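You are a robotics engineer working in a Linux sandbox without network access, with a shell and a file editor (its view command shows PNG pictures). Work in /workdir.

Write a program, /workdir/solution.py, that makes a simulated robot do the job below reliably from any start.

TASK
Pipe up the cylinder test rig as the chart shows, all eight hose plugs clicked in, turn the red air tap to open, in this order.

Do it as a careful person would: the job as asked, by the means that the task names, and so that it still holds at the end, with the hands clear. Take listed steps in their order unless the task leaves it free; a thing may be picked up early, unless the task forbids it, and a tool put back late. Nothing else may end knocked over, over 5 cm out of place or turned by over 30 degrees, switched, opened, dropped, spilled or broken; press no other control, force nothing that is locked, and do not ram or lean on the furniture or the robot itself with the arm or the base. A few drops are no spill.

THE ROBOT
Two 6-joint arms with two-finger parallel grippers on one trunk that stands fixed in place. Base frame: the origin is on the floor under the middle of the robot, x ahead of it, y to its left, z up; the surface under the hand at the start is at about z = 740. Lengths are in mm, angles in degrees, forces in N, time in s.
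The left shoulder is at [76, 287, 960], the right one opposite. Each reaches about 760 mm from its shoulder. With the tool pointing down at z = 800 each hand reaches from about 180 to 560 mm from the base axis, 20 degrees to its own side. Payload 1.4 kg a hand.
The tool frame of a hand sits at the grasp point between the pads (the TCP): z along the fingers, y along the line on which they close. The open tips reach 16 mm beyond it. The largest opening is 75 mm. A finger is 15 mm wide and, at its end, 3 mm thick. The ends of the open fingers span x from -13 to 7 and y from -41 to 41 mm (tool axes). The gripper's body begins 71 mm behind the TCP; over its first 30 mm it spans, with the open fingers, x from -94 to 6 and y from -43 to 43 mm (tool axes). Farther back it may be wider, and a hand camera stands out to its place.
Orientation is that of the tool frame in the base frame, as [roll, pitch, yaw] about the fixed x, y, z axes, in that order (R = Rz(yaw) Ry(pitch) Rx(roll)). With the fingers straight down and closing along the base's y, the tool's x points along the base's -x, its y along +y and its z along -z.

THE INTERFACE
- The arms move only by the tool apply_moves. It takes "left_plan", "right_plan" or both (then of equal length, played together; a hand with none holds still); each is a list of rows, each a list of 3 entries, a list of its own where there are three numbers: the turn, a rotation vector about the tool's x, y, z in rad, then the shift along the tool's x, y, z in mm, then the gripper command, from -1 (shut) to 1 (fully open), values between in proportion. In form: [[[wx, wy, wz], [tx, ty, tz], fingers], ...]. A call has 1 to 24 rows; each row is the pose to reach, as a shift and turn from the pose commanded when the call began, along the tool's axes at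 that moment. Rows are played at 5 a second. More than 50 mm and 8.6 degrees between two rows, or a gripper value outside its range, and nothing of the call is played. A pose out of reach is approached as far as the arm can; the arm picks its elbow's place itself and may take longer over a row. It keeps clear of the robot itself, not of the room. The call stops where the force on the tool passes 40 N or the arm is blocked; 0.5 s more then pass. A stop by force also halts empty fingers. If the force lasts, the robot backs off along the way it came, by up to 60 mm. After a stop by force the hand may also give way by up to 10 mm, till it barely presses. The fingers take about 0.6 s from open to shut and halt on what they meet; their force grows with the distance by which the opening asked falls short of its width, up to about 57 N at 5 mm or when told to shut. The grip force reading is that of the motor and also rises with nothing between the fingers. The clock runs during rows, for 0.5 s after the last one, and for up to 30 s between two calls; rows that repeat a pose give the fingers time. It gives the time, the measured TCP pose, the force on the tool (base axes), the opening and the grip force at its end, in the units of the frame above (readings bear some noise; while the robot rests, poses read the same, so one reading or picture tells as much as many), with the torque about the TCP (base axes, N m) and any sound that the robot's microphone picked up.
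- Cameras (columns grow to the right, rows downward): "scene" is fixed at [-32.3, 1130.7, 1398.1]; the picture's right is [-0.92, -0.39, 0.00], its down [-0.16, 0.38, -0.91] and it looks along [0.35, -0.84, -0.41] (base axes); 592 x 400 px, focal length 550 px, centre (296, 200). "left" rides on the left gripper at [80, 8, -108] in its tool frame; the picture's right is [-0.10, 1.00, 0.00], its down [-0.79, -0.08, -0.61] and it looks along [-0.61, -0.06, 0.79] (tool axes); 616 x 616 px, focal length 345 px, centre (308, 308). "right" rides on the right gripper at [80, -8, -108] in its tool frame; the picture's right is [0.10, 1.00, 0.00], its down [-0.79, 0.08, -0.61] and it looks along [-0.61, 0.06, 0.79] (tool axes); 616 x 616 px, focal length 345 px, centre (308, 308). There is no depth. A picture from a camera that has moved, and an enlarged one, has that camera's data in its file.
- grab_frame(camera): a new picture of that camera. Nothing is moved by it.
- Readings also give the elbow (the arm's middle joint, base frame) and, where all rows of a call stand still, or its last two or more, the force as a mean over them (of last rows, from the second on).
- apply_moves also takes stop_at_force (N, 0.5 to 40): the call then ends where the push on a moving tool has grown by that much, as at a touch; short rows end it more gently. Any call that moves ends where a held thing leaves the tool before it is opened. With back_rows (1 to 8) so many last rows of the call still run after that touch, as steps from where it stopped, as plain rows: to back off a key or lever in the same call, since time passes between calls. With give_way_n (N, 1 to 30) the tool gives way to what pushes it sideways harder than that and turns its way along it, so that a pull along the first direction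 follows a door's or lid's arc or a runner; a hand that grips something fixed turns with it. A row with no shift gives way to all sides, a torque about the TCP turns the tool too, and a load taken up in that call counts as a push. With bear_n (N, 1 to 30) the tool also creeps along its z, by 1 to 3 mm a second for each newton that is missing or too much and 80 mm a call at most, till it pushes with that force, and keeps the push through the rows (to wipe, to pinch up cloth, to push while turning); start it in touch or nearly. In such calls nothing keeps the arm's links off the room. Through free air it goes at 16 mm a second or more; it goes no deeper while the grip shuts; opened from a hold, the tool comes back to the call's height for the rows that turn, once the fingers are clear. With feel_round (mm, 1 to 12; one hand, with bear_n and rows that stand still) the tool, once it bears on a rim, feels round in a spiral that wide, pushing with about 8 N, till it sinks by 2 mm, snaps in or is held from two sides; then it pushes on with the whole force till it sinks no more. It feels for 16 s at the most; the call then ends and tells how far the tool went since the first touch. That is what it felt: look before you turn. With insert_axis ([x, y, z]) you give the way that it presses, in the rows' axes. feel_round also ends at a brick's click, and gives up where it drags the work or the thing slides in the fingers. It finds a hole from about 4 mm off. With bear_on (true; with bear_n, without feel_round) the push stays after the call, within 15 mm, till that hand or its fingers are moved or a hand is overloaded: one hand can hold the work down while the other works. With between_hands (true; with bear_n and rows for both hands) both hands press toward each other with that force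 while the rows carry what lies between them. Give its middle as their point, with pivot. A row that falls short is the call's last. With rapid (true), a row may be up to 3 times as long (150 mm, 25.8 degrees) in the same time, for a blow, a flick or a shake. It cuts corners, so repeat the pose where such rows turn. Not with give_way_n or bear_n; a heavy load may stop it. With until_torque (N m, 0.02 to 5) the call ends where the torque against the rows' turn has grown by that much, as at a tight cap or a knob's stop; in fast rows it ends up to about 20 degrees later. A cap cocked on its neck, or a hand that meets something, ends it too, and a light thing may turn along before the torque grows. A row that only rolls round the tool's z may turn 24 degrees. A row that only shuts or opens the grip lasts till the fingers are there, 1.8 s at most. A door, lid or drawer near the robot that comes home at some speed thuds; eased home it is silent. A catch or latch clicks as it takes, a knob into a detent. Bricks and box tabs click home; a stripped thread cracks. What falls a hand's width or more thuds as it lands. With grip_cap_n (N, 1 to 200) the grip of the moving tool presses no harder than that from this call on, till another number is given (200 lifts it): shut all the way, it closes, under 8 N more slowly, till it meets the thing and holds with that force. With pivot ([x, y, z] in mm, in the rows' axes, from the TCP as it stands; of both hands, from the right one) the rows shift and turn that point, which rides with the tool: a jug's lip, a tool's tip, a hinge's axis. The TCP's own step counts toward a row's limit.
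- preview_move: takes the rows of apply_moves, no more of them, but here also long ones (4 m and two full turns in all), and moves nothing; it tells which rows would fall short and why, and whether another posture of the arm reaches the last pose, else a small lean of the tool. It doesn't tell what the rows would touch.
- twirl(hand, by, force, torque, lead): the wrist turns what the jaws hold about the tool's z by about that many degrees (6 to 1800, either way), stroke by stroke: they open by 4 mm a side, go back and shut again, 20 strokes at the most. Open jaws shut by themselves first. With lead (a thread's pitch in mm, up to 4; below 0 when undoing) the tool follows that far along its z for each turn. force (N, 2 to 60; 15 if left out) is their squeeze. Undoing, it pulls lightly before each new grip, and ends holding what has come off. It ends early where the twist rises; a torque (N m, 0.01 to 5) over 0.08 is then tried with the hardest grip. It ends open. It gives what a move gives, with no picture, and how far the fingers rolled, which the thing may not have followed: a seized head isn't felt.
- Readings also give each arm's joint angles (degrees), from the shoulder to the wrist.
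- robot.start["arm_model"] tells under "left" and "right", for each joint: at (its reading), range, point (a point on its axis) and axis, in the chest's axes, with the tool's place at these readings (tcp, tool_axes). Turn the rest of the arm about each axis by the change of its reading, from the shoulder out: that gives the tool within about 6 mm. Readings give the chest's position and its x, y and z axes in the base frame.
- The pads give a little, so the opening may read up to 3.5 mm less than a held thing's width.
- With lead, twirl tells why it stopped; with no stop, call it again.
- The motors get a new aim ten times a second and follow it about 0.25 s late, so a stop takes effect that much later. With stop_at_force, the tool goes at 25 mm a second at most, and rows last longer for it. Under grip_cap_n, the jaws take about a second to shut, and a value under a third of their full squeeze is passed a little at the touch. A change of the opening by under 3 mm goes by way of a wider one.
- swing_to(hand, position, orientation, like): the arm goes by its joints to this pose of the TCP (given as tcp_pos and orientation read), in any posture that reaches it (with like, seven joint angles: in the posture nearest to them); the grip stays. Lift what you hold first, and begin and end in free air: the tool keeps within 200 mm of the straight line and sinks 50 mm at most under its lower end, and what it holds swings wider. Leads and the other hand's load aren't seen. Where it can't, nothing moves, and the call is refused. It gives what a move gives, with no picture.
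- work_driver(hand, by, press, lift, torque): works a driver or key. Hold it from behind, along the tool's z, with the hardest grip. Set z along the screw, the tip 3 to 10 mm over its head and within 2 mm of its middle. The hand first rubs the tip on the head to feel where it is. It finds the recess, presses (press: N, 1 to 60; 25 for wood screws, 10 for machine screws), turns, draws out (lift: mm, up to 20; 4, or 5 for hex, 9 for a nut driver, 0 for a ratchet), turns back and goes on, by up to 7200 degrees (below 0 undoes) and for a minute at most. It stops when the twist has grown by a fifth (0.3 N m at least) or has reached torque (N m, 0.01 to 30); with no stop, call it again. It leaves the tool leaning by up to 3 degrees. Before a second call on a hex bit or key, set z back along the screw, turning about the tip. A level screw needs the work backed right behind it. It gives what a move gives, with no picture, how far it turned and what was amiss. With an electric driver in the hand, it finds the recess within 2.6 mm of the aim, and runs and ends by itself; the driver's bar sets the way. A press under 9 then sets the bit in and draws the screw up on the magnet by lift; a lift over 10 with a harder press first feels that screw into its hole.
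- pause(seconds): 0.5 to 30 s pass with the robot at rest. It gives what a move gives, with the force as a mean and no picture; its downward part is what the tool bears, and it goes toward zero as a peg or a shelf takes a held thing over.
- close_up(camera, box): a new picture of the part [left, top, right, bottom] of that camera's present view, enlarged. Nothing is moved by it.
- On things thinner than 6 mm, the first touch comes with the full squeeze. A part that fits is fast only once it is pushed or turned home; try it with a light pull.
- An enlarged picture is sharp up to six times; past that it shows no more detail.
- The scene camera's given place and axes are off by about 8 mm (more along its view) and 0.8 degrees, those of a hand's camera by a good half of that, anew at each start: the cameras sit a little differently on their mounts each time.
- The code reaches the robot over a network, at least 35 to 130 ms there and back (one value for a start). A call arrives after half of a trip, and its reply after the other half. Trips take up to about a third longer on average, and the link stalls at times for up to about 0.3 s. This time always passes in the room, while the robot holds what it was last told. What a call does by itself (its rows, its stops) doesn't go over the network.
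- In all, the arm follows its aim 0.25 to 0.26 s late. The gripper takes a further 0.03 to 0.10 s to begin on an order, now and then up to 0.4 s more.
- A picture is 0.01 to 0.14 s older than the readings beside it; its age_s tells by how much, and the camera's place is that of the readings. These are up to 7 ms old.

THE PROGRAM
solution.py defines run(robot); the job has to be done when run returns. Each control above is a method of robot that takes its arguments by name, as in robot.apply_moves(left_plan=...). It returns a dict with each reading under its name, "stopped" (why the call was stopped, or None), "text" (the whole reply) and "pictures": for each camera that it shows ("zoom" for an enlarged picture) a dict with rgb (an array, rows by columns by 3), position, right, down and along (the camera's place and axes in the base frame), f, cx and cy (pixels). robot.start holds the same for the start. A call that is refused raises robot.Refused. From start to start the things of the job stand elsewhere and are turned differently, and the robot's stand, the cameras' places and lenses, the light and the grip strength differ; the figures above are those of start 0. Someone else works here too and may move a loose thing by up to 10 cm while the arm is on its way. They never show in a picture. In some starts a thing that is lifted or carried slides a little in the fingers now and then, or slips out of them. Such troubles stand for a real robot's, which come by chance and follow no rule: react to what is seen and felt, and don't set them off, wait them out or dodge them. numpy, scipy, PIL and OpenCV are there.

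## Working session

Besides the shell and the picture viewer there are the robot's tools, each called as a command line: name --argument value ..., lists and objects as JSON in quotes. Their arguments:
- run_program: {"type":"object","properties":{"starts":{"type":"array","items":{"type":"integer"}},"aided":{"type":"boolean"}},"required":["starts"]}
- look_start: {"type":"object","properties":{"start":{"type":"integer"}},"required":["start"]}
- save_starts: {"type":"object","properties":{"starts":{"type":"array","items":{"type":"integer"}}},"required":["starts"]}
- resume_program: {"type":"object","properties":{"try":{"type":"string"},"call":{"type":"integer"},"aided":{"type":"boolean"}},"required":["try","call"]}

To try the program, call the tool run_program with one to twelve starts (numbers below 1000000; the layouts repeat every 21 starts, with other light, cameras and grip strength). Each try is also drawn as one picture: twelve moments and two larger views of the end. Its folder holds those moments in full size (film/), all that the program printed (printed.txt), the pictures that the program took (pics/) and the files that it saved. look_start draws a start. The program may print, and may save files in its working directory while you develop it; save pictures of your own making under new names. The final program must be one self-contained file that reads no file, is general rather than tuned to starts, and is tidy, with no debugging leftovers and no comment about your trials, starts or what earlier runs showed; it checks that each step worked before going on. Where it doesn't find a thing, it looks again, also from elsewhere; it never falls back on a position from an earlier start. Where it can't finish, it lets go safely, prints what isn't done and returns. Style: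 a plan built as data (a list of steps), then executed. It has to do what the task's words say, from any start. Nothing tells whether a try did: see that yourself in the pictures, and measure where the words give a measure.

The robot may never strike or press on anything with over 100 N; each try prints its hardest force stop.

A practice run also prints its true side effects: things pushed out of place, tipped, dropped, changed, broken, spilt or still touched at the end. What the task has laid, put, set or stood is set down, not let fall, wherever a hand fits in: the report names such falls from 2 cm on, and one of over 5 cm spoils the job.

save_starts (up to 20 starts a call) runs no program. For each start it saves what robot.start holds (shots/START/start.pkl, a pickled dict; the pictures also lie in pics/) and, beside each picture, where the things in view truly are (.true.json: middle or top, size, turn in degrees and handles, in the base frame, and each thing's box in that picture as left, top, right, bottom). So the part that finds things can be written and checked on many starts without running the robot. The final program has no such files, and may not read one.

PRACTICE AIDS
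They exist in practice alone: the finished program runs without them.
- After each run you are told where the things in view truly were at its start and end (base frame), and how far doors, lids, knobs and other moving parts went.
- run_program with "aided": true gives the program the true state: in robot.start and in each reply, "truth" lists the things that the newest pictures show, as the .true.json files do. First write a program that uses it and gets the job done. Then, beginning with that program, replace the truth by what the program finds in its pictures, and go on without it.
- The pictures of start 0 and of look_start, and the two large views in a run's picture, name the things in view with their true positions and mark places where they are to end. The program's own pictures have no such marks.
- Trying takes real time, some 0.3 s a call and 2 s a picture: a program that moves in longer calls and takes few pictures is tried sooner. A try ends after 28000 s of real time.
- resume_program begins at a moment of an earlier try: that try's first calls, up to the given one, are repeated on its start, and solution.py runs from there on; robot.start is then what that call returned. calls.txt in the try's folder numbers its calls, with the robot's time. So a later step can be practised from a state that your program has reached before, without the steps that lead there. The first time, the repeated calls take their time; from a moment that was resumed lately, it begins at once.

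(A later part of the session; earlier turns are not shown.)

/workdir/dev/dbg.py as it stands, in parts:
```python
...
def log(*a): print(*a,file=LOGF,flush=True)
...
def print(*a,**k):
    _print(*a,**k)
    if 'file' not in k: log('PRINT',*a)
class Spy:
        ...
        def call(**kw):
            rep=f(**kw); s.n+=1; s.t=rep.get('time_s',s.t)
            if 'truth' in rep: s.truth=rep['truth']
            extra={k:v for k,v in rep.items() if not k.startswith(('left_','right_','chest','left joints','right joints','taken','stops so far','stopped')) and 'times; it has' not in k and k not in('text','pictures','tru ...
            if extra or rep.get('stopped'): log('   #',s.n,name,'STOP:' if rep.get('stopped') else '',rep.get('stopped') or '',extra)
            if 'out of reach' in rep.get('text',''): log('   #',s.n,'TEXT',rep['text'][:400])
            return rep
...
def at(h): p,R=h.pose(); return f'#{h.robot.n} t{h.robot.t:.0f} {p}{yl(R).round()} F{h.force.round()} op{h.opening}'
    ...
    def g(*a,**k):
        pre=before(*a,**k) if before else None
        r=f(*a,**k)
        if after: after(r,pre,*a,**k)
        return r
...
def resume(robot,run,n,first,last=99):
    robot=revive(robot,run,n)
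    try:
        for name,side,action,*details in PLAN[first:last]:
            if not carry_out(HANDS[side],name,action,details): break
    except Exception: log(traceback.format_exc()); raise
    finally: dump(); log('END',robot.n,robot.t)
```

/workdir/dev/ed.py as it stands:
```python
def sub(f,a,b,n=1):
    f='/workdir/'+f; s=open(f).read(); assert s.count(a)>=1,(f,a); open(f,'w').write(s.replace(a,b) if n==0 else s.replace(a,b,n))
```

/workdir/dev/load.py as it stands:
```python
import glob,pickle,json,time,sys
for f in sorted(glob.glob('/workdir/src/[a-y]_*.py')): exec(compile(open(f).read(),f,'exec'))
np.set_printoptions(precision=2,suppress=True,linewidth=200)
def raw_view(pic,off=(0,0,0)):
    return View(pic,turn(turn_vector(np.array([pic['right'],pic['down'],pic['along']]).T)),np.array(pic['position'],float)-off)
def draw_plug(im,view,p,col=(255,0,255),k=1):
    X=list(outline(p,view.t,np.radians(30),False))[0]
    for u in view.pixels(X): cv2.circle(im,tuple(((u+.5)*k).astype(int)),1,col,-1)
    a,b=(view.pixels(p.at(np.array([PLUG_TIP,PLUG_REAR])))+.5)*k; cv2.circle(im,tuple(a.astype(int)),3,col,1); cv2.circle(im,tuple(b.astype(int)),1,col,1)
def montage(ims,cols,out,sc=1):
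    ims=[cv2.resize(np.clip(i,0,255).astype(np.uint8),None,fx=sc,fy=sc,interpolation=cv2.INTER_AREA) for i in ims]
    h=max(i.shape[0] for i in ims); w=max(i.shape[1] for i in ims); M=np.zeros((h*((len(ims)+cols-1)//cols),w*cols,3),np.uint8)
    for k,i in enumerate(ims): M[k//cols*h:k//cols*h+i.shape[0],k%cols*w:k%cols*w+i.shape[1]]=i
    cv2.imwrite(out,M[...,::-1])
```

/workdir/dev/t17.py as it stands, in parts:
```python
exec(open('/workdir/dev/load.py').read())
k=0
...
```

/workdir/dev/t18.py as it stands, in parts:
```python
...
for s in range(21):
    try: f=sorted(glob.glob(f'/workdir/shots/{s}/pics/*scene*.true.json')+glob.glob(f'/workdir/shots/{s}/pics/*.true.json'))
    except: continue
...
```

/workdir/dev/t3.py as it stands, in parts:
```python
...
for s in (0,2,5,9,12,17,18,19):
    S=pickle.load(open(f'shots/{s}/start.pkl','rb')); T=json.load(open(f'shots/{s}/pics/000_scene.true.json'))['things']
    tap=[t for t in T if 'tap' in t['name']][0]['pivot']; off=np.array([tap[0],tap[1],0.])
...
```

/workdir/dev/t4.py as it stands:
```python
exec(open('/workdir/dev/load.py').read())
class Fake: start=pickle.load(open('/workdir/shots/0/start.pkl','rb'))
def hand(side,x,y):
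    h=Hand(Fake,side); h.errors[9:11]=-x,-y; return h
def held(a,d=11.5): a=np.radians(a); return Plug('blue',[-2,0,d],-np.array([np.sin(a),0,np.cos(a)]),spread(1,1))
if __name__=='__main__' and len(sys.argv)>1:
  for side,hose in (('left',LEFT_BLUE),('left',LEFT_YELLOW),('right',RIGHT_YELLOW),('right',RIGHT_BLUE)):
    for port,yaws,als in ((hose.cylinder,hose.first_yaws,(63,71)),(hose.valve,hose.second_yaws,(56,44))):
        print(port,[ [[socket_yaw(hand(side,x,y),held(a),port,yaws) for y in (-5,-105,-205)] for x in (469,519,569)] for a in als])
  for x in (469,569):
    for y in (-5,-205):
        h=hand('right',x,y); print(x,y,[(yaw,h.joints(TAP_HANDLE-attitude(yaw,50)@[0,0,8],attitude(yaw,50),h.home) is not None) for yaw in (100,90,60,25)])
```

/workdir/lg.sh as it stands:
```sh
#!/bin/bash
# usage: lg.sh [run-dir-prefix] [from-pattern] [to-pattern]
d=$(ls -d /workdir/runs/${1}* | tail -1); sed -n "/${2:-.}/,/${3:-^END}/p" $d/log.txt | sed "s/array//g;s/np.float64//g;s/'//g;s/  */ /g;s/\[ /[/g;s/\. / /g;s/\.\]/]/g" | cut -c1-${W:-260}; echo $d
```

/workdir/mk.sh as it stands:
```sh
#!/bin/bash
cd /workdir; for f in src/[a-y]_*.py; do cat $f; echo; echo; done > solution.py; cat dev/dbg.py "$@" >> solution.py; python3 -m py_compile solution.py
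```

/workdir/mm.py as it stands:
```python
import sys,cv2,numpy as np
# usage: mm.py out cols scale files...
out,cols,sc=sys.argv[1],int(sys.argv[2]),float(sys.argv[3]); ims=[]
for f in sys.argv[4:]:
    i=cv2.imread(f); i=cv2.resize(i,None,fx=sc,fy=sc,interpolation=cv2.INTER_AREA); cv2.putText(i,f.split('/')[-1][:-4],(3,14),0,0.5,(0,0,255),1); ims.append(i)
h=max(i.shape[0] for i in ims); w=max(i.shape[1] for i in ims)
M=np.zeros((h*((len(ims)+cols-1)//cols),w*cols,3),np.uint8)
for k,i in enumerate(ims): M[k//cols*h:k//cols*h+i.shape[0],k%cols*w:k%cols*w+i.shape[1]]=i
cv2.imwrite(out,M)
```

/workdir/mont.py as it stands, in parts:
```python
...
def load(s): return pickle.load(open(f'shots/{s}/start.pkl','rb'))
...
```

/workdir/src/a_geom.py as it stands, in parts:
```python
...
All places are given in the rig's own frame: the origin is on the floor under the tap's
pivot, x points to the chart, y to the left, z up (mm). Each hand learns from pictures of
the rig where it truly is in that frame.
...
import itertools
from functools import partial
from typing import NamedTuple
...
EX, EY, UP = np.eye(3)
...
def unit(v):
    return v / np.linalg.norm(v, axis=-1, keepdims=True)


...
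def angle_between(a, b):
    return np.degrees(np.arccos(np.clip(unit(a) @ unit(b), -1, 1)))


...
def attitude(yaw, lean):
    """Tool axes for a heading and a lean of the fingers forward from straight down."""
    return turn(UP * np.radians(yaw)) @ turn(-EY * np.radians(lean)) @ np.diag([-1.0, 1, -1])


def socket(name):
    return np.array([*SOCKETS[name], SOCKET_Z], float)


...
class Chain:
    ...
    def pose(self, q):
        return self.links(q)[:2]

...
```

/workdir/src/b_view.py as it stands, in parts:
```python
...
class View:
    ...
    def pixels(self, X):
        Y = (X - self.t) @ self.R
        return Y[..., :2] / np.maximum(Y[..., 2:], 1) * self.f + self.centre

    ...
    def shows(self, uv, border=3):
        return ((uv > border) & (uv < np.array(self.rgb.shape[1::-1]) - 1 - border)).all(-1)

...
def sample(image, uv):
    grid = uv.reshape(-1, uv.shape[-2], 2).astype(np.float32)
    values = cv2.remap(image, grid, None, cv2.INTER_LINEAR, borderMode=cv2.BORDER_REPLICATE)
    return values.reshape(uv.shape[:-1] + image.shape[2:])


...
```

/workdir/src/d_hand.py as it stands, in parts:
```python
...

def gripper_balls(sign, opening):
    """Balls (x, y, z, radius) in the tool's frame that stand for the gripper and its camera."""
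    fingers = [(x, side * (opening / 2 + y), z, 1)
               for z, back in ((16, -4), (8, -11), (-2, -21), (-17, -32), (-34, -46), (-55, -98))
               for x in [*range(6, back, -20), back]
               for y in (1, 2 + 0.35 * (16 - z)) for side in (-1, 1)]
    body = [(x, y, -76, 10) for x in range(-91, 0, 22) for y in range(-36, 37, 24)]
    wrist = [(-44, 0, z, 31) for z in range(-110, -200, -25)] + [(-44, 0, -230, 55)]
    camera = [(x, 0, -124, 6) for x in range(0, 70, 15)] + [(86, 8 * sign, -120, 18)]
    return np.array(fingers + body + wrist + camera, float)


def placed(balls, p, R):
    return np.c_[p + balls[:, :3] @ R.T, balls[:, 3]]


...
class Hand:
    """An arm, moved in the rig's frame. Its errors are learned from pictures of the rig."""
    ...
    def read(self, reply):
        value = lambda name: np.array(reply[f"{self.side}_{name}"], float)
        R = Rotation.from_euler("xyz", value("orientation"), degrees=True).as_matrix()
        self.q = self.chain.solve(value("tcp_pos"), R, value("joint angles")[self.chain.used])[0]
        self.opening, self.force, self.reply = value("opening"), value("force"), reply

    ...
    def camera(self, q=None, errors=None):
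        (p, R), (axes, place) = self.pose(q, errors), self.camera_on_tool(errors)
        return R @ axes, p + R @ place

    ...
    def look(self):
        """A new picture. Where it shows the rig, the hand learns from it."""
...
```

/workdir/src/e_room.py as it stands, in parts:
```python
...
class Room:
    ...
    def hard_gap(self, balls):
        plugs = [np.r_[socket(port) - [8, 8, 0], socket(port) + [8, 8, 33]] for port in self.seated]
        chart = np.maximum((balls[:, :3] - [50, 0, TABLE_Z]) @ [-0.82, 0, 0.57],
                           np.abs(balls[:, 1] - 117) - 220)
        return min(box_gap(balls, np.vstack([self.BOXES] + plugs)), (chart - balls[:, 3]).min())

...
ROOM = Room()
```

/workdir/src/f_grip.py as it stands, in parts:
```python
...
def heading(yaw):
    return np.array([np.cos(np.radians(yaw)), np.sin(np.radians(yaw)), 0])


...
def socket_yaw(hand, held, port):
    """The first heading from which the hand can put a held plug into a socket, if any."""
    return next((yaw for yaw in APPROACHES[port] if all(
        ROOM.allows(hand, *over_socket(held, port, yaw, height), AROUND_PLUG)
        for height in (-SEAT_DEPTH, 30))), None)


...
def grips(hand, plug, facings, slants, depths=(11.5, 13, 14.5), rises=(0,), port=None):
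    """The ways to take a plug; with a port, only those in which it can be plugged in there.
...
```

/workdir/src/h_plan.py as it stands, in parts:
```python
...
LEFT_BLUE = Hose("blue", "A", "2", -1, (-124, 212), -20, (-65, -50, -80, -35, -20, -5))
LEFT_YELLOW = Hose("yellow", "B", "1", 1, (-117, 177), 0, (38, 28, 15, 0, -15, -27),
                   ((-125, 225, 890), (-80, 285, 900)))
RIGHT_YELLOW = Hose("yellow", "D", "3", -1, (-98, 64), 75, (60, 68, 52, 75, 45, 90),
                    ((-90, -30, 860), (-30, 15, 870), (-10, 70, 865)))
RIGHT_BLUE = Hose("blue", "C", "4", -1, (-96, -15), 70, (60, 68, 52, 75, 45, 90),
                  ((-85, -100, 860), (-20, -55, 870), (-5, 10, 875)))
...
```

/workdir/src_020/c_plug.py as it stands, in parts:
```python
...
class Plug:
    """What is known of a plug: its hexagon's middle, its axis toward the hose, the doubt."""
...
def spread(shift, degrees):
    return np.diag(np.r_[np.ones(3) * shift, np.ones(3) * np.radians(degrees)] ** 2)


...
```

View /workdir/view/a.png

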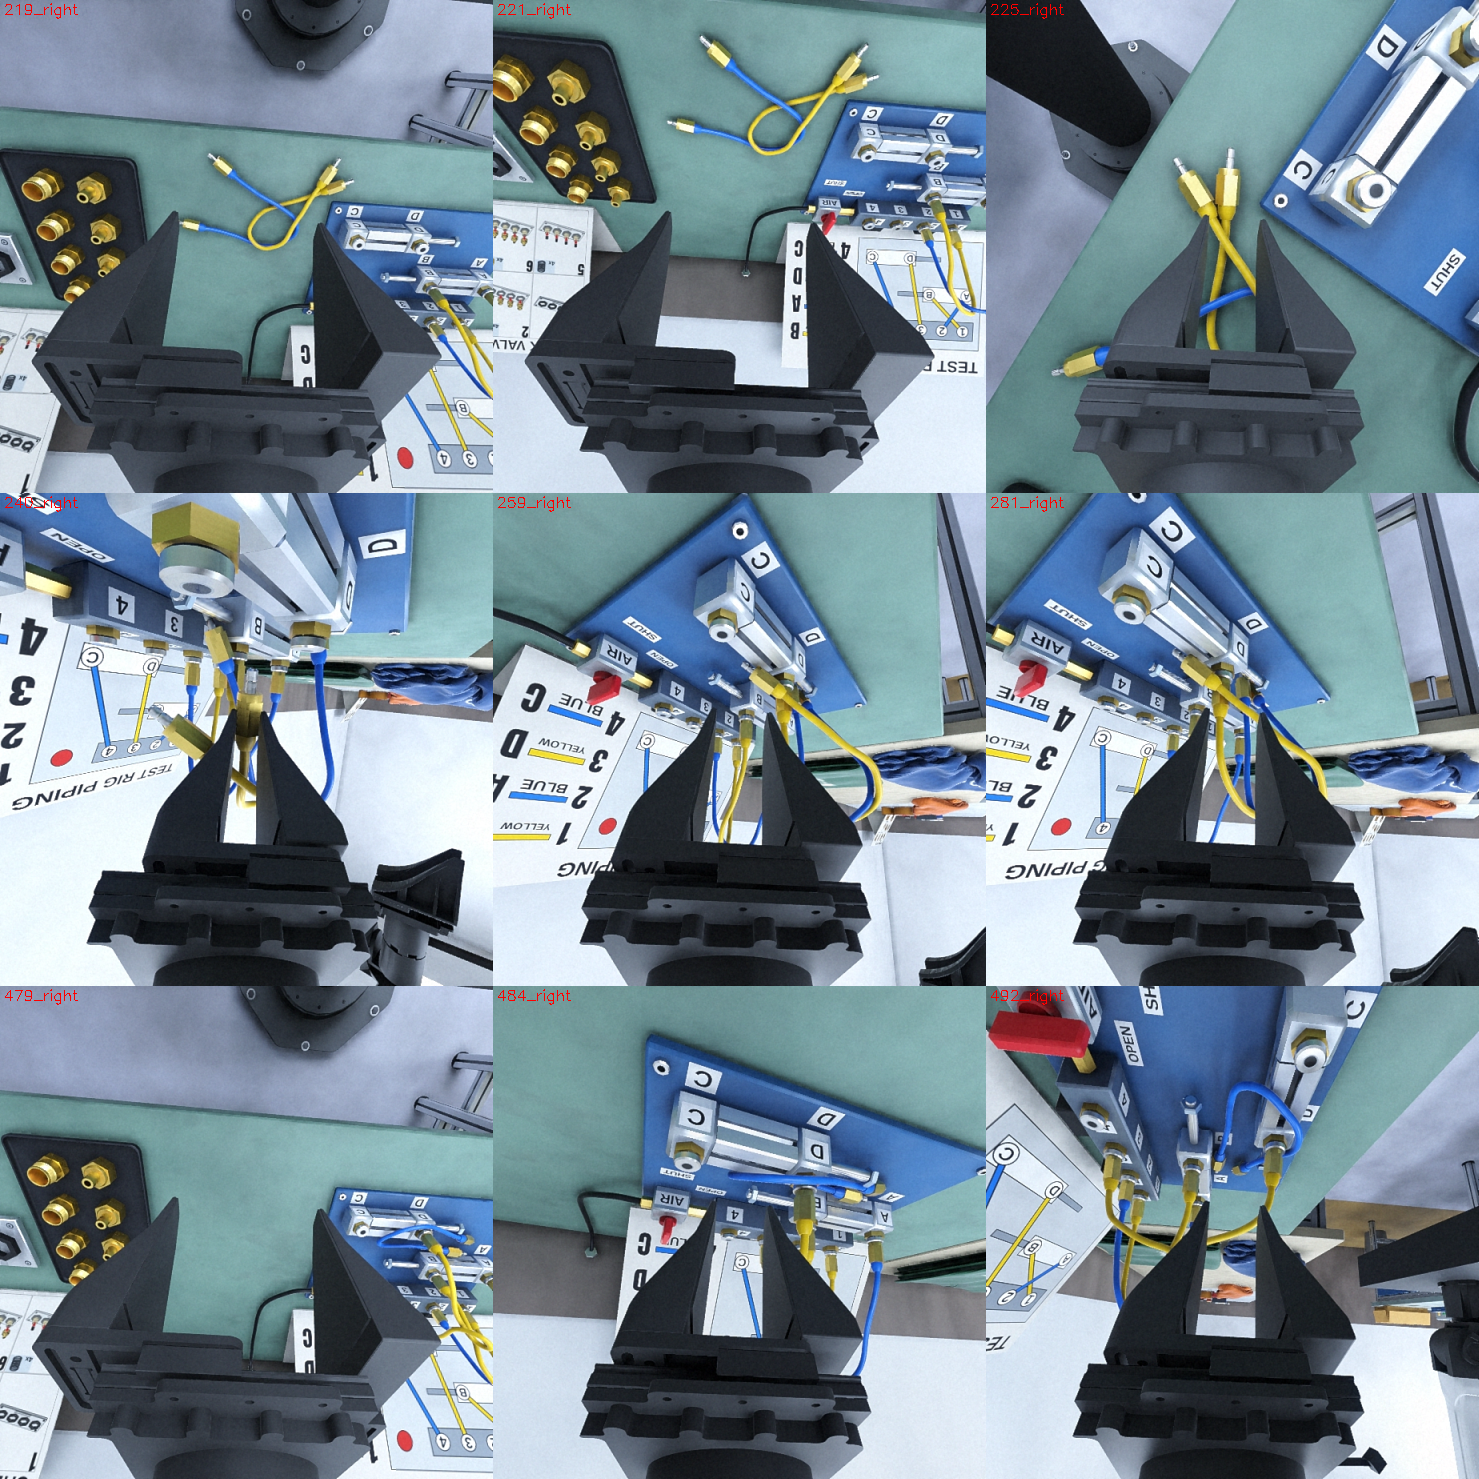

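```bash
cd /workdir && cat > pic.py <<'E'
import sys,glob,json,re
# usage: pic.py run call... -> picture files of those call numbers (nearest earlier look; 'fN' nearest earlier full frame)
d=sorted(glob.glob('/workdir/runs/'+sys.argv[1]+'*'))[-1]
calls=[l.split() for l in open(d+'/calls.txt') if l[0].isdigit()]
looks=[int(c[0]) for c in calls if c[3] in('grab_frame','close_up')]
full=[int(c[0]) for c in calls if c[3]=='grab_frame']
files=[f for f in sorted(glob.glob(d+'/pics/*.png'),key=lambda f:int(f.split('/')[-1].split('_')[0])) if not f.split('/')[-1].startswith('000')]
m=dict(zip(looks[::-1],files[::-1]))
print(*[m[max(n for n in (full if a[0]=='f' else looks) if n<=int(a.lstrip('f')))] for a in sys.argv[2:]])
E
python3 mm.py view/a.png 3 0.8 $(python3 pic.py 023_start18 f243 f247 f265 f340 f356 f360 f389 f30 f52); sed -n 247,258p runs/023_start18/calls.txt | cut -c1-200;  W=250 ./lg.sh 023_start18 '#247' '#256' | head -20
```

```text
247 379.1 s close_up
248 380.4 s apply_moves
249 382.1 s apply_moves
250 383.2 s apply_moves
251 384.2 s apply_moves
252 385.6 s apply_moves
253 386.6 s apply_moves
254 388.1 s apply_moves
255 389.3 s apply_moves
256 390.5 s apply_moves
257 392.9 s apply_moves
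258 394.5 s apply_moves
 loose #247 agree 81 [[-232.5 -37.8 749.1] az10 t89 s0.85 d[-3.5 -0.8 1.1] Ty100t89]
PRINT yellow hose into D: the fingers shut to 0 mm instead of on a plug
 released #256 t390 [-218.8 -33.5 839.3][10 -16 1] F[-3 -0 -1] op27.0
/workdir/runs/023_start18
```

View /workdir/view/a.png

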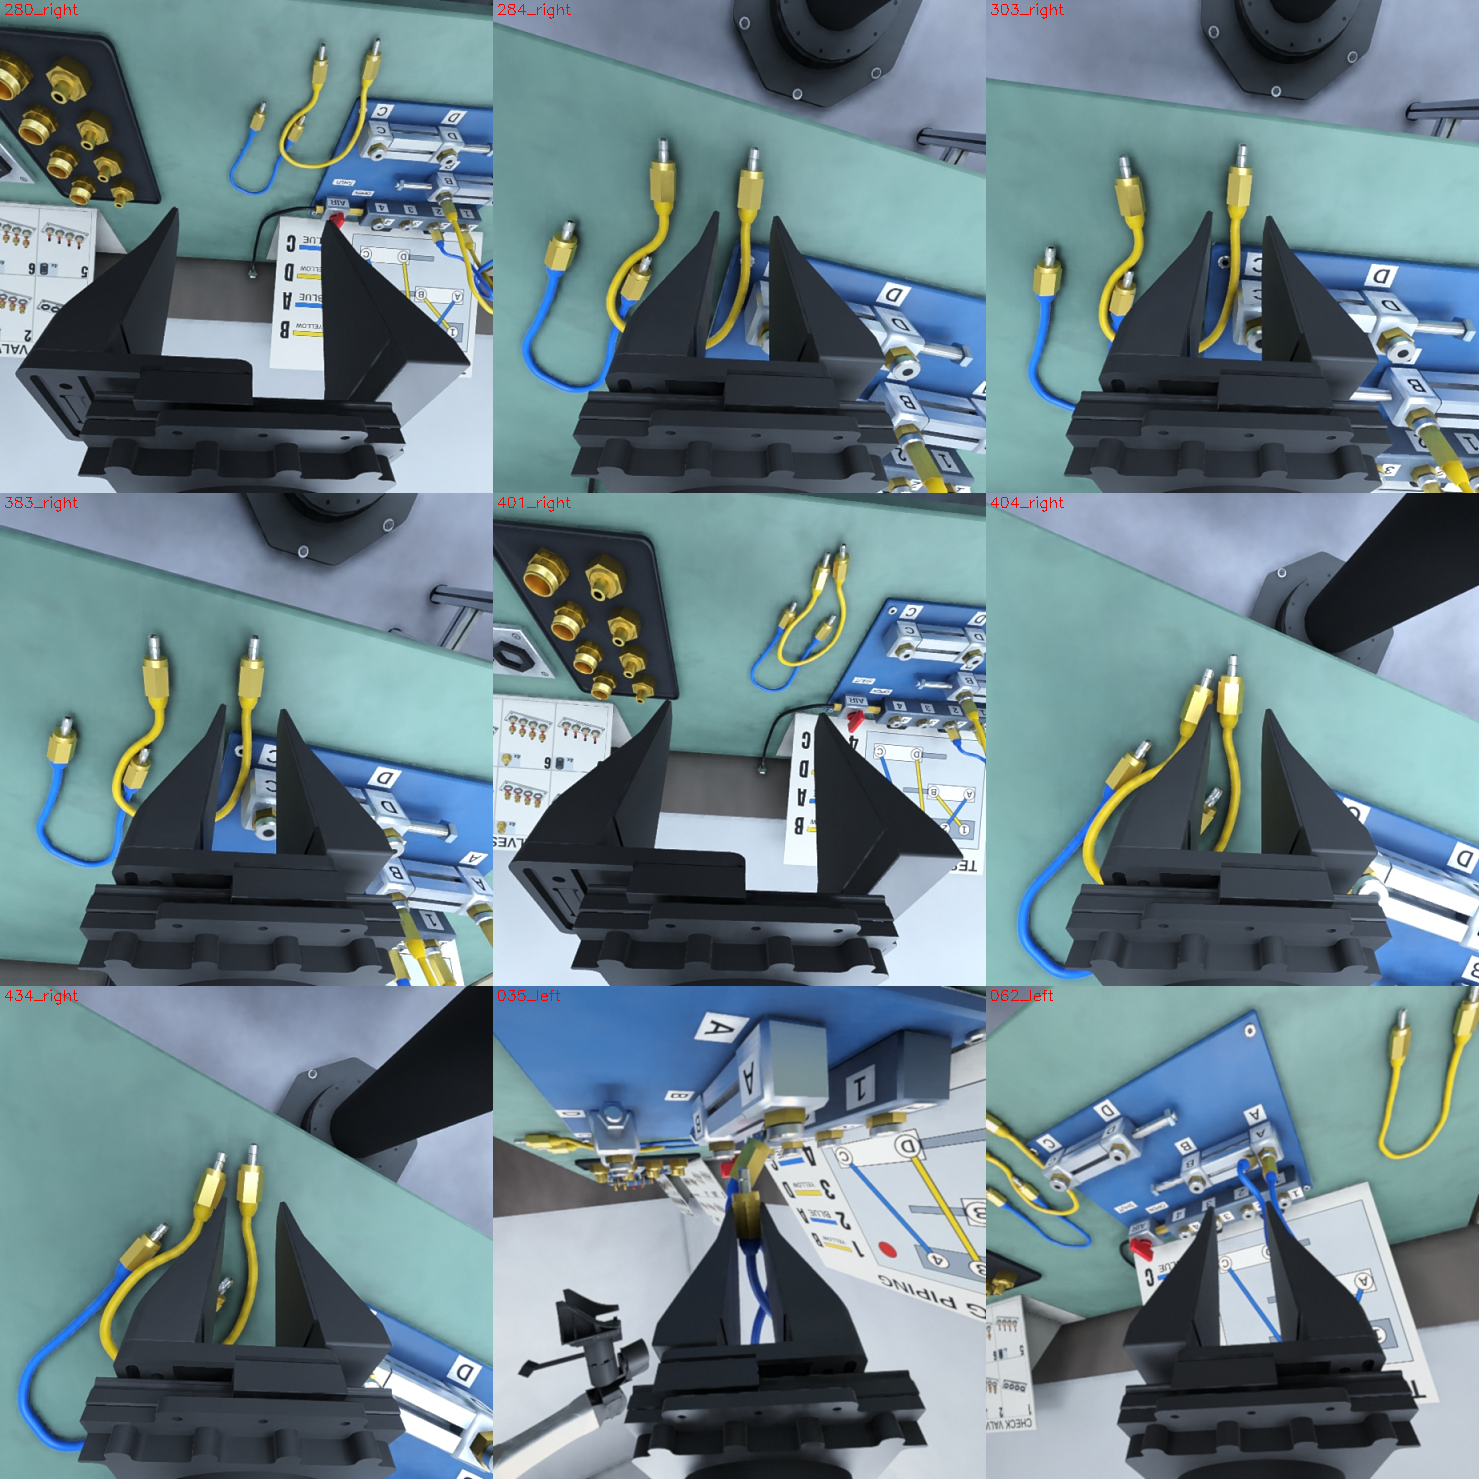

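```bash
cd /workdir && cat > dev/t20.py <<'E'
exec(open('/workdir/dev/load.py').read())
ims=[]
for s in range(20):
    S=pickle.load(open(f'shots/{s}/start.pkl','rb'))
    T=[t for f in glob.glob(f'shots/{s}/pics/*.true.json') for t in (lambda j:j if isinstance(j,list) else j.get('things',j))(json.load(open(f)))]
    off=np.array([t for t in T if 'tap' in t['name']][0]['pivot'][:2]+[0.])
    ys,xs=np.meshgrid(np.arange(540,-320,-1.8),np.arange(80,-300,-1.8))
    X=np.dstack([xs,ys,744+0*xs]); out=np.zeros(X.shape)
    for cam in ('scene','left','right'):
        v=raw_view(S['pictures'][cam],off); uv=v.pixels(X); c=sample(v.rgb.astype(np.float32),uv)
        ok=v.shows(uv)&((cam=='scene')|(uv[...,1]<400)&(c.max(2)>70))&((cam!='right')|(ys<110))&((cam!='left')|(ys>110))
        out[ok]=c[ok]
    out=out.astype(np.uint8); cv2.putText(out,str(s),(5,20),0,.7,(255,0,0),2); ims.append(out)
montage(ims,3,'view/a.png')
E
python3 dev/t20.py
```

```text
(no output)
```

View /workdir/view/a.png

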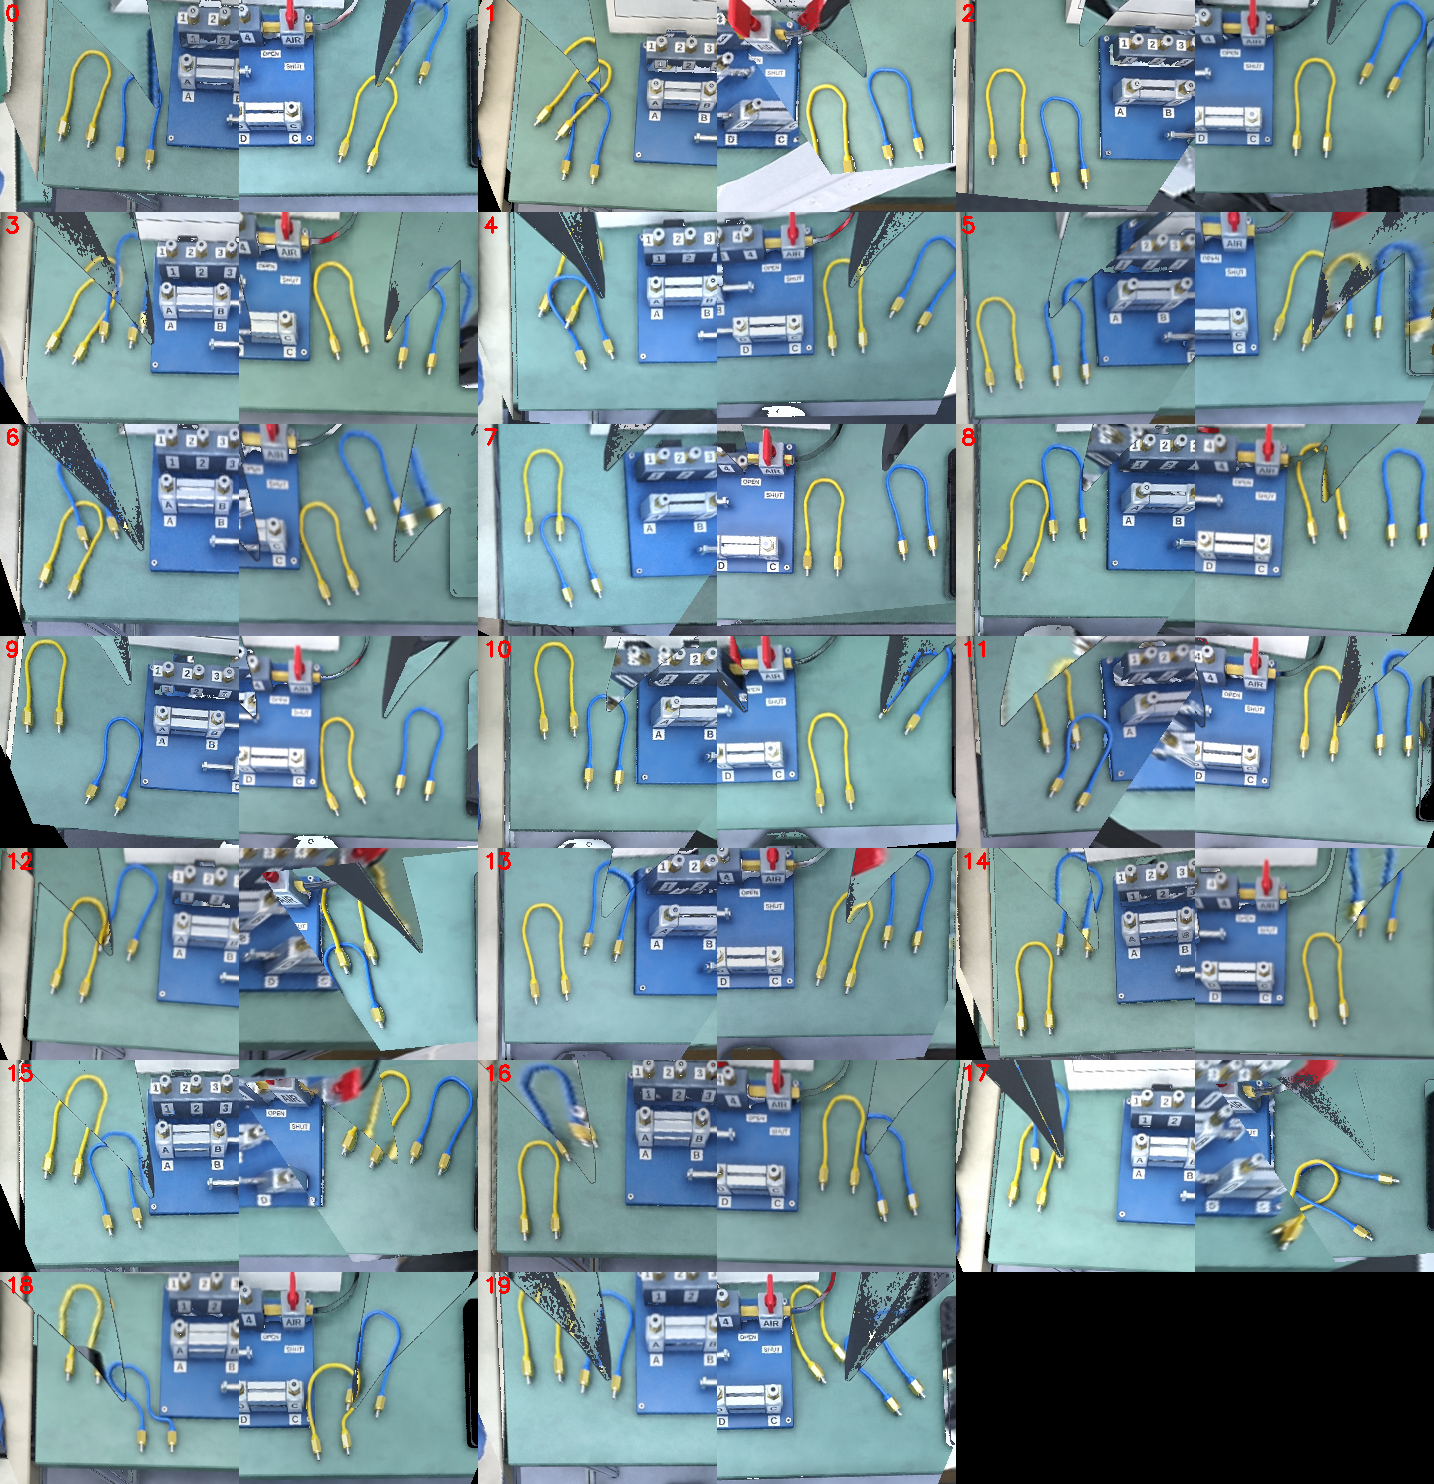

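```bash
cd /workdir && cat > dev/e13.py <<'E'
_sf=Hand.set_fingers
def sf(h,o):
    if o==0:
        p,R=h.pose(); B=placed(gripper_balls(h.sign,27),p,R); g=[ROOM.hard_gap(b[None]) for b in B]; k=np.argsort(g)[:3]
        log('  before shut',at(h),'cmd',h.pose(h.command)[0],'gaps',[(gripper_balls(h.sign,27)[i],B[i],round(g[i],1)) for i in k]); h.look()
    _sf(h,o)
    if o==0: log('  after shut',at(h)); h.look()
Hand.set_fingers=sf
_mv=Hand.move
def mv(h,p,R=None,step=30.):
    _mv(h,p,R,step); log('   move',p,'->',at(h))
Hand.move=mv
ATTEMPTS=1
def run(robot): resume(robot,'023_start18',239,8,9)
E
./mk.sh dev/e13.py
```

```text
(no output)
```

resume_program --try "023_start18" --call 239 --aided true

```text
start 18: the program ran to its end; ended at 388 s after 20 calls; force stops 0; side effects: none; picture: runs/024_start18/film.png
truly, at the start (base frame, mm): yellow air hose middle [551.0, 288.0, 744.0]; yellow hose plug middle [462.0, 323.0, 748.0], turned 84.0 degrees; yellow hose plug middle [457.0, 270.0, 748.0], turned 84.0 degrees; blue air hose middle [415.0, 193.0, 744.0]; blue hose plug middle [338.0, 190.0, 748.0], turned 90.0 degrees; blue hose plug middle [338.0, 136.0, 748.0], turned 91.0 degrees; yellow air hose middle [430.0, -171.0, 755.0]; yellow hose plug middle [340.0, -142.0, 748.0], turned 100.0 degrees; yellow hose plug middle [349.0, -195.0, 748.0], turned 99.0 degrees; blue air hose middle [510.0, -250.0, 744.0]; blue hose plug middle [428.0, -202.0, 748.0], turned 76.0 degrees; blue hose plug middle [415.0, -255.0, 748.0], turned 76.0 degrees; red air tap middle [566.0, -105.0, 796.0], turned to 0.0 degrees (shut 0.0, open -90.0)
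truly, at the end (base frame, mm): yellow air hose middle [534.0, 82.0, 895.0]; yellow hose plug middle [569.0, 120.0, 806.0], turned 27.0 degrees; yellow hose plug middle [494.0, 35.0, 806.0], turned 131.0 degrees; blue air hose middle [553.0, 110.0, 873.0]; blue hose plug middle [495.0, 125.0, 806.0], turned 25.0 degrees; blue hose plug middle [569.0, 70.0, 806.0], turned 93.0 degrees; yellow air hose middle [427.0, -169.0, 753.0]; yellow hose plug middle [335.0, -148.0, 748.0], turned 104.0 degrees; yellow hose plug middle [349.0, -194.0, 748.0], turned 99.0 degrees; blue air hose middle [510.0, -250.0, 744.0]; blue hose plug middle [428.0, -202.0, 748.0], turned 76.0 degrees; blue hose plug middle [415.0, -255.0, 748.0], turned 76.0 degrees; red air tap middle [566.0, -105.0, 796.0], turned to 0.0 degrees (shut 0.0, open -90.0); blue t-shirt middle [318.0, 603.0, 766.0], its own corners (two of the hem, then the upper outer ends) [[429.0, 550.0, 742.0], [308.0, 527.0, 742.0], [411.0, 673.0, 751.0], [405.0, 475.0, 741.0]], the middle of its top edge [217.0, 569.0, 743.0], 17% lying open; piping chart middle [727.0, 19.0, 873.0], turned -91.0 degrees; black kit tray middle [474.0, -505.0, 746.0], turned -90.0 degrees
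truly, parts that move: red air tap turns from 0 (shut) to -90 (open) degrees: 0 at the start, 0 to 0 on the way, 0 at the end
yellow hose into D: the fingers shut to 0 mm instead of on a plug
```

```bash
cd /workdir && W=420 ./lg.sh 024; python3 mm.py view/a.png 2 1 $(ls runs/024*/pics/*.png | tail -2)
```

```text
STEP yellow hose into D right #240 t361
 travel #241 t364 [-272.8 -162.2 998.8][-1 -5 -2] F[0 0 -1] op75.1 cpu0.1
 travel #243 t369 [-268.8 -160.9 1001.1][-1 23 -1] F[3 -1 3] op75.1 cpu0.1
 survey [[-220.2 -90.7 747.3] az9 t89 s0.83 d[-0.2 -0.7 -0.7] Ty99t90, [-229.4 -37.6 747.4] az10 t87 s0.81 d[-0.4 -0.6 -0.6] Ty100t89]
 no grip
 travel #246 t376 [-214.1 -36.8 803 ][10 -12 -0] F[-4 -1 0] op27.4 cpu0.2
 loose #248 agree 86 [[-232 -37.7 749 ] az10 t89 s0.85 d[-3 -0.7 1 ] Ty100t89]
 move [-221.2 -35.9 784 ] -> #249 t377 [-222.1 -36.4 786.1][10 -14 -0] F[1 -2 1] op27.4
 move [-226.4 -36.8 762.2] -> #250 t379 [-223.9 -35.1 770.4][10 -13 -0] F[2 0 7] op27.0
 before shut #252 t381 [-223.3 -34.9 769 ][10 -13 0] F[2 0 12] op27.0 cmd [-233.9 -38.8 744.3] gaps [(([-46 , 14.5, -34 , 1 ]), ([-174.1, -11.7, 791.9, 1 ]), (9.7)), (([-74 , 14.5, -55 , 1 ]), ([-142.6, -6.3, 806.2, 1 ]), (11.2)), (([-4 , -15.5, 16 , 1 ]), ([-220.4, -50 , 752.4, 1 ]), (11.4))]
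 after shut #254 t382 [-228 -28 769.5][10 -14 2] F[0 1 11] op0.0
PRINT yellow hose into D: the fingers shut to 0 mm instead of on a plug
 released #259 t388 [-217.8 -27.7 839.7][9 -15 3] F[-1 0 -4] op27.0
END 259 387.5
/workdir/runs/024_start18
```

View /workdir/view/a.png

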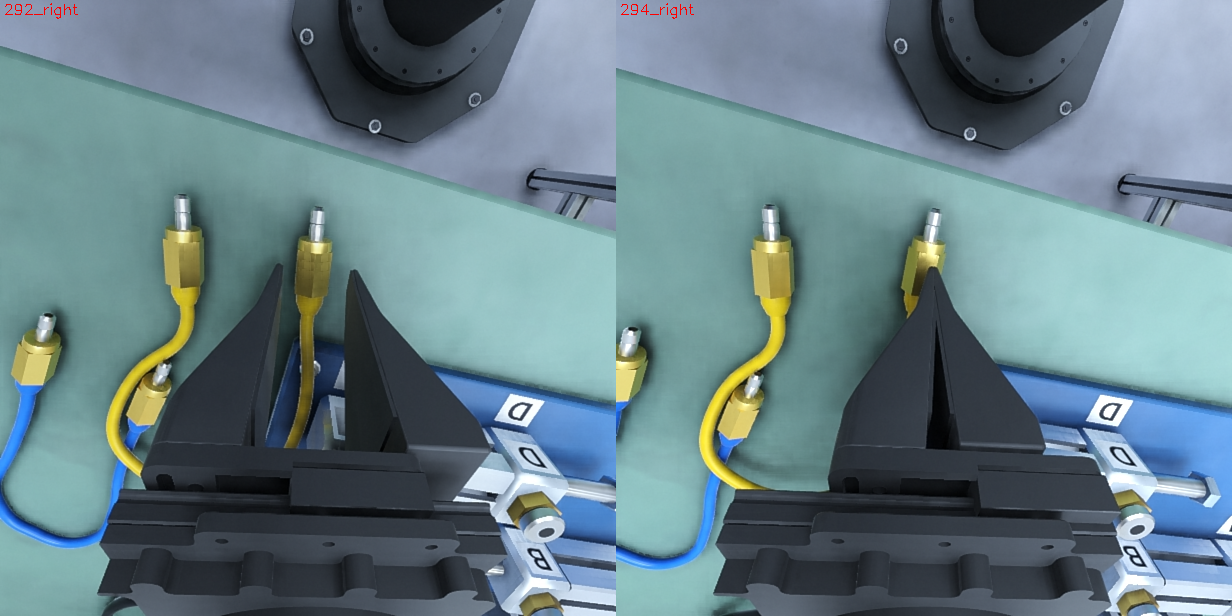

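```bash
cd /workdir && cp -r src src_023 && cat dev/t15.py dev/t18.py dev/t19.py && cat > /tmp/ed1.py <<'E'
exec(open('/workdir/dev/ed.py').read())
sub('src/a_geom.py','from functools import partial','from functools import lru_cache, partial')
sub('src/d_hand.py','''def gripper_balls(sign, opening):
    """Balls (x, y, z, radius) in the tool's frame that stand for the gripper and its camera."""
    fingers = [(x, side * (opening / 2 + y), z, 1)
               for z, back in ((16, -4), (8, -11), (-2, -21), (-17, -32), (-34, -46), (-55, -98))
               for x in [*range(6, back, -20), back]
               for y in (1, 2 + 0.35 * (16 - z)) for side in (-1, 1)]
''','''@lru_cache
def gripper_balls(sign, opening):
    """Balls (x, y, z, radius) in the tool's frame that stand for the gripper and its camera."""
    fingers = []
    for z in (16, 8, -2, -10, -17, -26, -34, -38, -42, -46, -50, -55):
        back = np.interp(z, (-55, -34, -17, -2, 8, 16), (-98, -46, -32, -21, -11, -4))
        thick = 2 + 0.35 * (16 - z)
        rim = [(x, y) for x in (6, back) for y in np.linspace(1, thick, 2 + int(thick / 15))]
        rim += [(x, thick) for x in np.arange(back + 15, 0, 15 if z > -35 else 40)]
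        fingers += [(x, side * (opening / 2 + y), z, 1) for x, y in rim for side in (-1, 1)]
''')
E
python3 /tmp/ed1.py; python3 - <<'E'
exec(open('/workdir/dev/t4.py').read().split("if __name__")[0])
print(len(gripper_balls(1,27)))
t=time.time(); [ROOM.hard_gap(placed(gripper_balls(1,27),np.zeros(3),np.eye(3))) for _ in range(100)]; print(time.time()-t)
print(ROOM.hard_gap(placed(gripper_balls(-1,27),np.array([-223.3,-34.9,769]),attitude(10,-13))))
E
```

```text
exec(open('/workdir/dev/t4.py').read())
def study(side,fixed,others,azs,yaws,port,r=52):
  ROOM.seated=others+[fixed]
  for az in azs:
    pos=socket(fixed)+r*heading(az); pos[2]=777; ax=unit(UP+np.tan(np.radians(10))*heading(az-12*(1 if side=='right' else 0)))
    pl=Plug('blue',pos,ax,spread(1,1)); row=[]
    for y in yaws:
        best=[]
        for x0,y0 in ((469,-5),(469,-205),(569,-5),(569,-205)):
            h=hand(side,x0,y0); g=next((g for g in grips(h,pl,[heading(y)],(63,60,57,54,50),(12,),(0,3,5.5)) if socket_yaw(h,g[0],port) is not None),None)
            best.append(0 if not g else round(angle_between(g[0].axis,-UP)))
        row.append(f'{y}:{min(best)}'+(f'-{max(best)}' if max(best)!=min(best) else ''))
    print(fixed,az,pos[:2].round(),*row)
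study('right','D',list('AB12'),(-55,-45,-35,-25,-15,0),(30,45,52,60,68,75,90),'3',55)
study('right','C',list('AB12D3'),(-30,-20,-10,0),(30,45,52,60,68,75,90),'4',55)
study('left','A',[],(-165,-155,-145,-135),(-5,-20,-35,-50,-65,-80),'2',48)
study('left','B',list('A2'),(120,130,140,150),(55,42,30,15,0,-15,-30),'1')
exec(open('/workdir/dev/t4.py').read())
import glob,json
L={}
for s in range(21):
    try: f=sorted(glob.glob(f'/workdir/shots/{s}/pics/*scene*.true.json')+glob.glob(f'/workdir/shots/{s}/pics/*.true.json'))
    except: continue
    for g in f:
        T=json.load(open(g)); T=T if isinstance(T,list) else T.get('things',T)
        tap=[t for t in T if 'tap' in t['name']]
        if tap: L[s]=tap[0]['pivot'][:2]; break
print(L)
ROOM.seated=['A','2']
for s,(x,y) in L.items():
    h=hand('left',x,y); row=[]
    for a in (63,67,71):
        ok=[yaw for yaw in range(-50,75,5) if all(ROOM.allows(h,*over_socket(held(a),'B',yaw,hh),AROUND_PLUG) for hh in (-13,30))]
        row.append(f'a{a}: {min(ok)}..{max(ok)} ({len(ok)})' if ok else '-')
    print(s,x,y,*row)
exec(open('/workdir/dev/t4.py').read())
np.set_printoptions(precision=0)
ROOM.seated=['A','2']
for x,y in ((469,-55),(469,-105),(469,-155),(519,-55),(519,-155),(569,-5),(569,-205)):
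    h=hand('left',x,y); print('rig',x,y)
    for yaw in (30,35,40,45):
        ROOM.seated=['A','2']
        a=heading(yaw+90); ps=[over_socket(held(63),'B',yaw,*k) for k in ((-13,0),(30,0),(85,25*a),(85,25*a-40*heading(yaw)))]
        qs=[h.joints(*p,h.home,2) for p in ps]
        ROOM.seated=['A','2','B']
        pos=socket('B')+57*heading(yaw+84); pos[2]=777; pos[0]=min(pos[0],-99); pl=Plug('blue',pos,unit(UP+.13*heading(yaw+92)),spread(1,1)); row=[]
        for gy in (45,30,15,0,-15,-30,-45):
            g=next((g for g in grips(h,pl,[heading(gy)],(63,60,57,54,50,45,40),(12.5,),(0,3,5.5))),None)
            row.append(f'{gy}:{0 if not g else round(angle_between(g[0].axis,-UP))}')
        print('  ',yaw,pos[:2],qs[0],qs[3],[q is not None for q in qs].count(False),*row)
195
0.0536952018737793
0.11962095415981366
```

```bash
cd /workdir && cat > dev/t21.py <<'E'
exec(open('/workdir/dev/t4.py').read().split("if __name__")[0])
if len(sys.argv)>1: 
    s=open('src_023/d_hand.py').read(); exec(s[s.index('def gripper_balls'):s.index('def placed')])
RIGS=[(469,-55),(469,-155),(519,-55),(519,-155),(569,-5),(569,-205)]
seated=[]
for side,hose in (('left',LEFT_BLUE),('left',LEFT_YELLOW),('right',RIGHT_YELLOW),('right',RIGHT_BLUE)):
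    ROOM.seated=seated
    print(hose.cylinder,[[socket_yaw(hand(side,*r),held(a),hose.cylinder) for r in RIGS] for a in (60,63,71)])
    seated.append(hose.cylinder)
    print(hose.valve,[[socket_yaw(hand(side,*r),held(a,13),hose.valve) for r in RIGS] for a in (50,57,63,70)])
    for off in (-15,0,15):
      row=[]
      for r in RIGS:
        h=hand(side,*r); seated.pop(); yaw=socket_yaw(h,held(63),hose.cylinder); seated.append(hose.cylinder); az=yaw+(84+off)*hose.trailing
        pos=socket(hose.cylinder)+54*heading(az); pos[2]=777; pl=Plug('blue',pos,unit(UP+.15*heading(az+8*hose.trailing)),spread(1,1))
        g=next(grips(h,pl,[heading(y) for y in hose.grip_yaws],(63,60,57,54,50,45) if side=='left' else (63,60,57),(12.5,),(0,3,5.5),hose.valve),None)
        row.append('-' if not g else f'{angle_between(g.held.axis,-UP):.0f}@{np.degrees(np.arctan2(g.facing[1],g.facing[0])):.0f}')
      print('   P2',off,pos[:2].round(),row)
    seated.append(hose.valve)
E
python3 dev/t21.py old > /tmp/o.txt & python3 dev/t21.py > /tmp/n.txt; wait; cat /tmp/o.txt; echo; cat /tmp/n.txt
```

```text
A [[-65, -65, -65, -65, -65, -65], [-65, -65, -65, -65, -65, -65], [-65, -65, -65, -65, -65, -65]]
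2 [[5, 5, 5, 5, 5, 5], [5, 5, 5, 5, 5, 5], [5, 5, 5, 5, 5, 5], [-5, -5, -5, -5, -5, -5]]
   P2 -15 [-113.  191.] ['63@-65', '63@-65', '63@-65', '63@-65', '63@-65', '63@-65']
   P2 0 [-121.  202.] ['63@-80', '63@-80', '63@-80', '63@-80', '63@-80', '63@-80']
   P2 15 [-127.  215.] ['63@-80', '63@-80', '63@-80', '63@-80', '63@-80', '63@-80']
B [[42, 42, 42, 42, 42, 30], [42, 38, 42, 42, 42, 30], [42, 34, 42, 38, 42, 30]]
1 [[-65, -65, -65, -65, -65, -65], [-65, -65, -65, -65, -65, -65], [-65, -65, -65, -65, -65, -65], [-65, -65, -65, -65, -65, -65]]
   P2 -15 [-83. 193.] ['-', '-', '-', '-', '-', '-']
   P2 0 [-97. 189.] ['63@38', '60@28', '63@38', '63@38', '63@38', '57@0']
   P2 15 [-109.  182.] ['60@38', '60@28', '60@38', '60@38', '60@38', '60@38']
D [[58, 58, 58, 58, 58, 58], [58, 58, 58, 58, 58, 58], [58, 65, 58, 58, 58, 58]]
3 [[70, 70, 70, 70, 70, 70], [70, 70, 70, 70, 70, 70], [70, 70, 70, 70, 70, 70], [70, 70, 70, 70, 70, 70]]
   P2 -15 [-97.  80.] ['63@60', '63@60', '63@60', '63@60', '63@60', '63@60']
   P2 0 [-101.   66.] ['63@45', '63@45', '63@45', '63@45', '63@45', '63@45']
   P2 15 [-109.   55.] ['60@60', '60@60', '60@60', '60@60', '60@60', '60@60']
C [[70, 70, 70, 70, 70, 70], [70, 70, 70, 70, 70, 70], [70, 70, 70, 70, 70, 70]]
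4 [[90, 90, 90, 90, 80, 90], [90, 90, 90, 90, 90, 90], [90, 90, 90, 90, 90, 90], [90, 90, 90, 90, 90, 90]]
   P2 -15 [-96.   1.] ['63@60', '63@60', '63@60', '63@60', '63@60', '63@60']
   P2 0 [-98. -13.] ['63@60', '63@60', '63@60', '63@60', '63@60', '63@60']
   P2 15 [-103.  -26.] ['63@45', '63@45', '63@45', '63@45', '63@45', '63@45']

A [[-65, -65, -65, -65, -65, -65], [-65, -65, -65, -65, -65, -65], [-65, -65, -65, -65, -65, -65]]
2 [[5, 5, 5, 5, 5, 5], [5, 5, 5, 5, 5, 5], [5, 5, 5, 5, 5, 5], [-5, -5, -5, -5, -5, -5]]
   P2 -15 [-113.  191.] ['63@-65', '63@-65', '63@-65', '63@-65', '63@-65', '63@-65']
   P2 0 [-121.  202.] ['63@-80', '63@-80', '63@-80', '63@-80', '63@-80', '63@-80']
   P2 15 [-127.  215.] ['63@-80', '63@-80', '63@-80', '63@-80', '63@-80', '63@-80']
B [[42, 42, 42, 42, 42, 30], [42, 38, 42, 42, 42, 30], [42, 34, 42, 38, 42, 30]]
1 [[-65, -65, -65, -65, -65, -65], [-65, -65, -65, -65, -65, -65], [-65, -65, -65, -65, -65, -65], [-65, -65, -65, -65, -65, -65]]
   P2 -15 [-83. 193.] ['-', '-', '-', '-', '-', '-']
   P2 0 [-97. 189.] ['63@38', '60@28', '63@38', '63@38', '63@38', '57@0']
   P2 15 [-109.  182.] ['60@38', '60@28', '60@38', '60@38', '60@38', '60@38']
D [[58, 58, 58, 58, 58, 58], [58, 58, 58, 58, 58, 58], [58, 65, 58, 58, 58, 58]]
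3 [[70, 70, 70, 70, 70, 70], [70, 70, 70, 70, 70, 70], [70, 70, 70, 70, 70, 70], [70, 70, 70, 70, 70, 70]]
   P2 -15 [-97.  80.] ['63@60', '63@60', '63@60', '63@60', '63@60', '63@60']
   P2 0 [-101.   66.] ['63@52', '63@52', '63@52', '63@52', '63@52', '63@52']
   P2 15 [-109.   55.] ['60@60', '60@60', '60@60', '60@60', '60@60', '60@60']
C [[70, 70, 70, 70, 70, 70], [70, 70, 70, 70, 70, 70], [70, 70, 70, 70, 70, 70]]
4 [[90, 90, 90, 90, 80, 90], [90, 90, 90, 90, 90, 90], [90, 90, 90, 90, 90, 90], [90, 90, 90, 90, 90, 90]]
   P2 -15 [-96.   1.] ['63@60', '63@60', '63@60', '63@60', '63@60', '63@60']
   P2 0 [-98. -13.] ['63@60', '63@60', '63@60', '63@60', '63@60', '63@60']
   P2 15 [-103.  -26.] ['63@45', '63@45', '63@45', '63@45', '63@45', '63@45']
```

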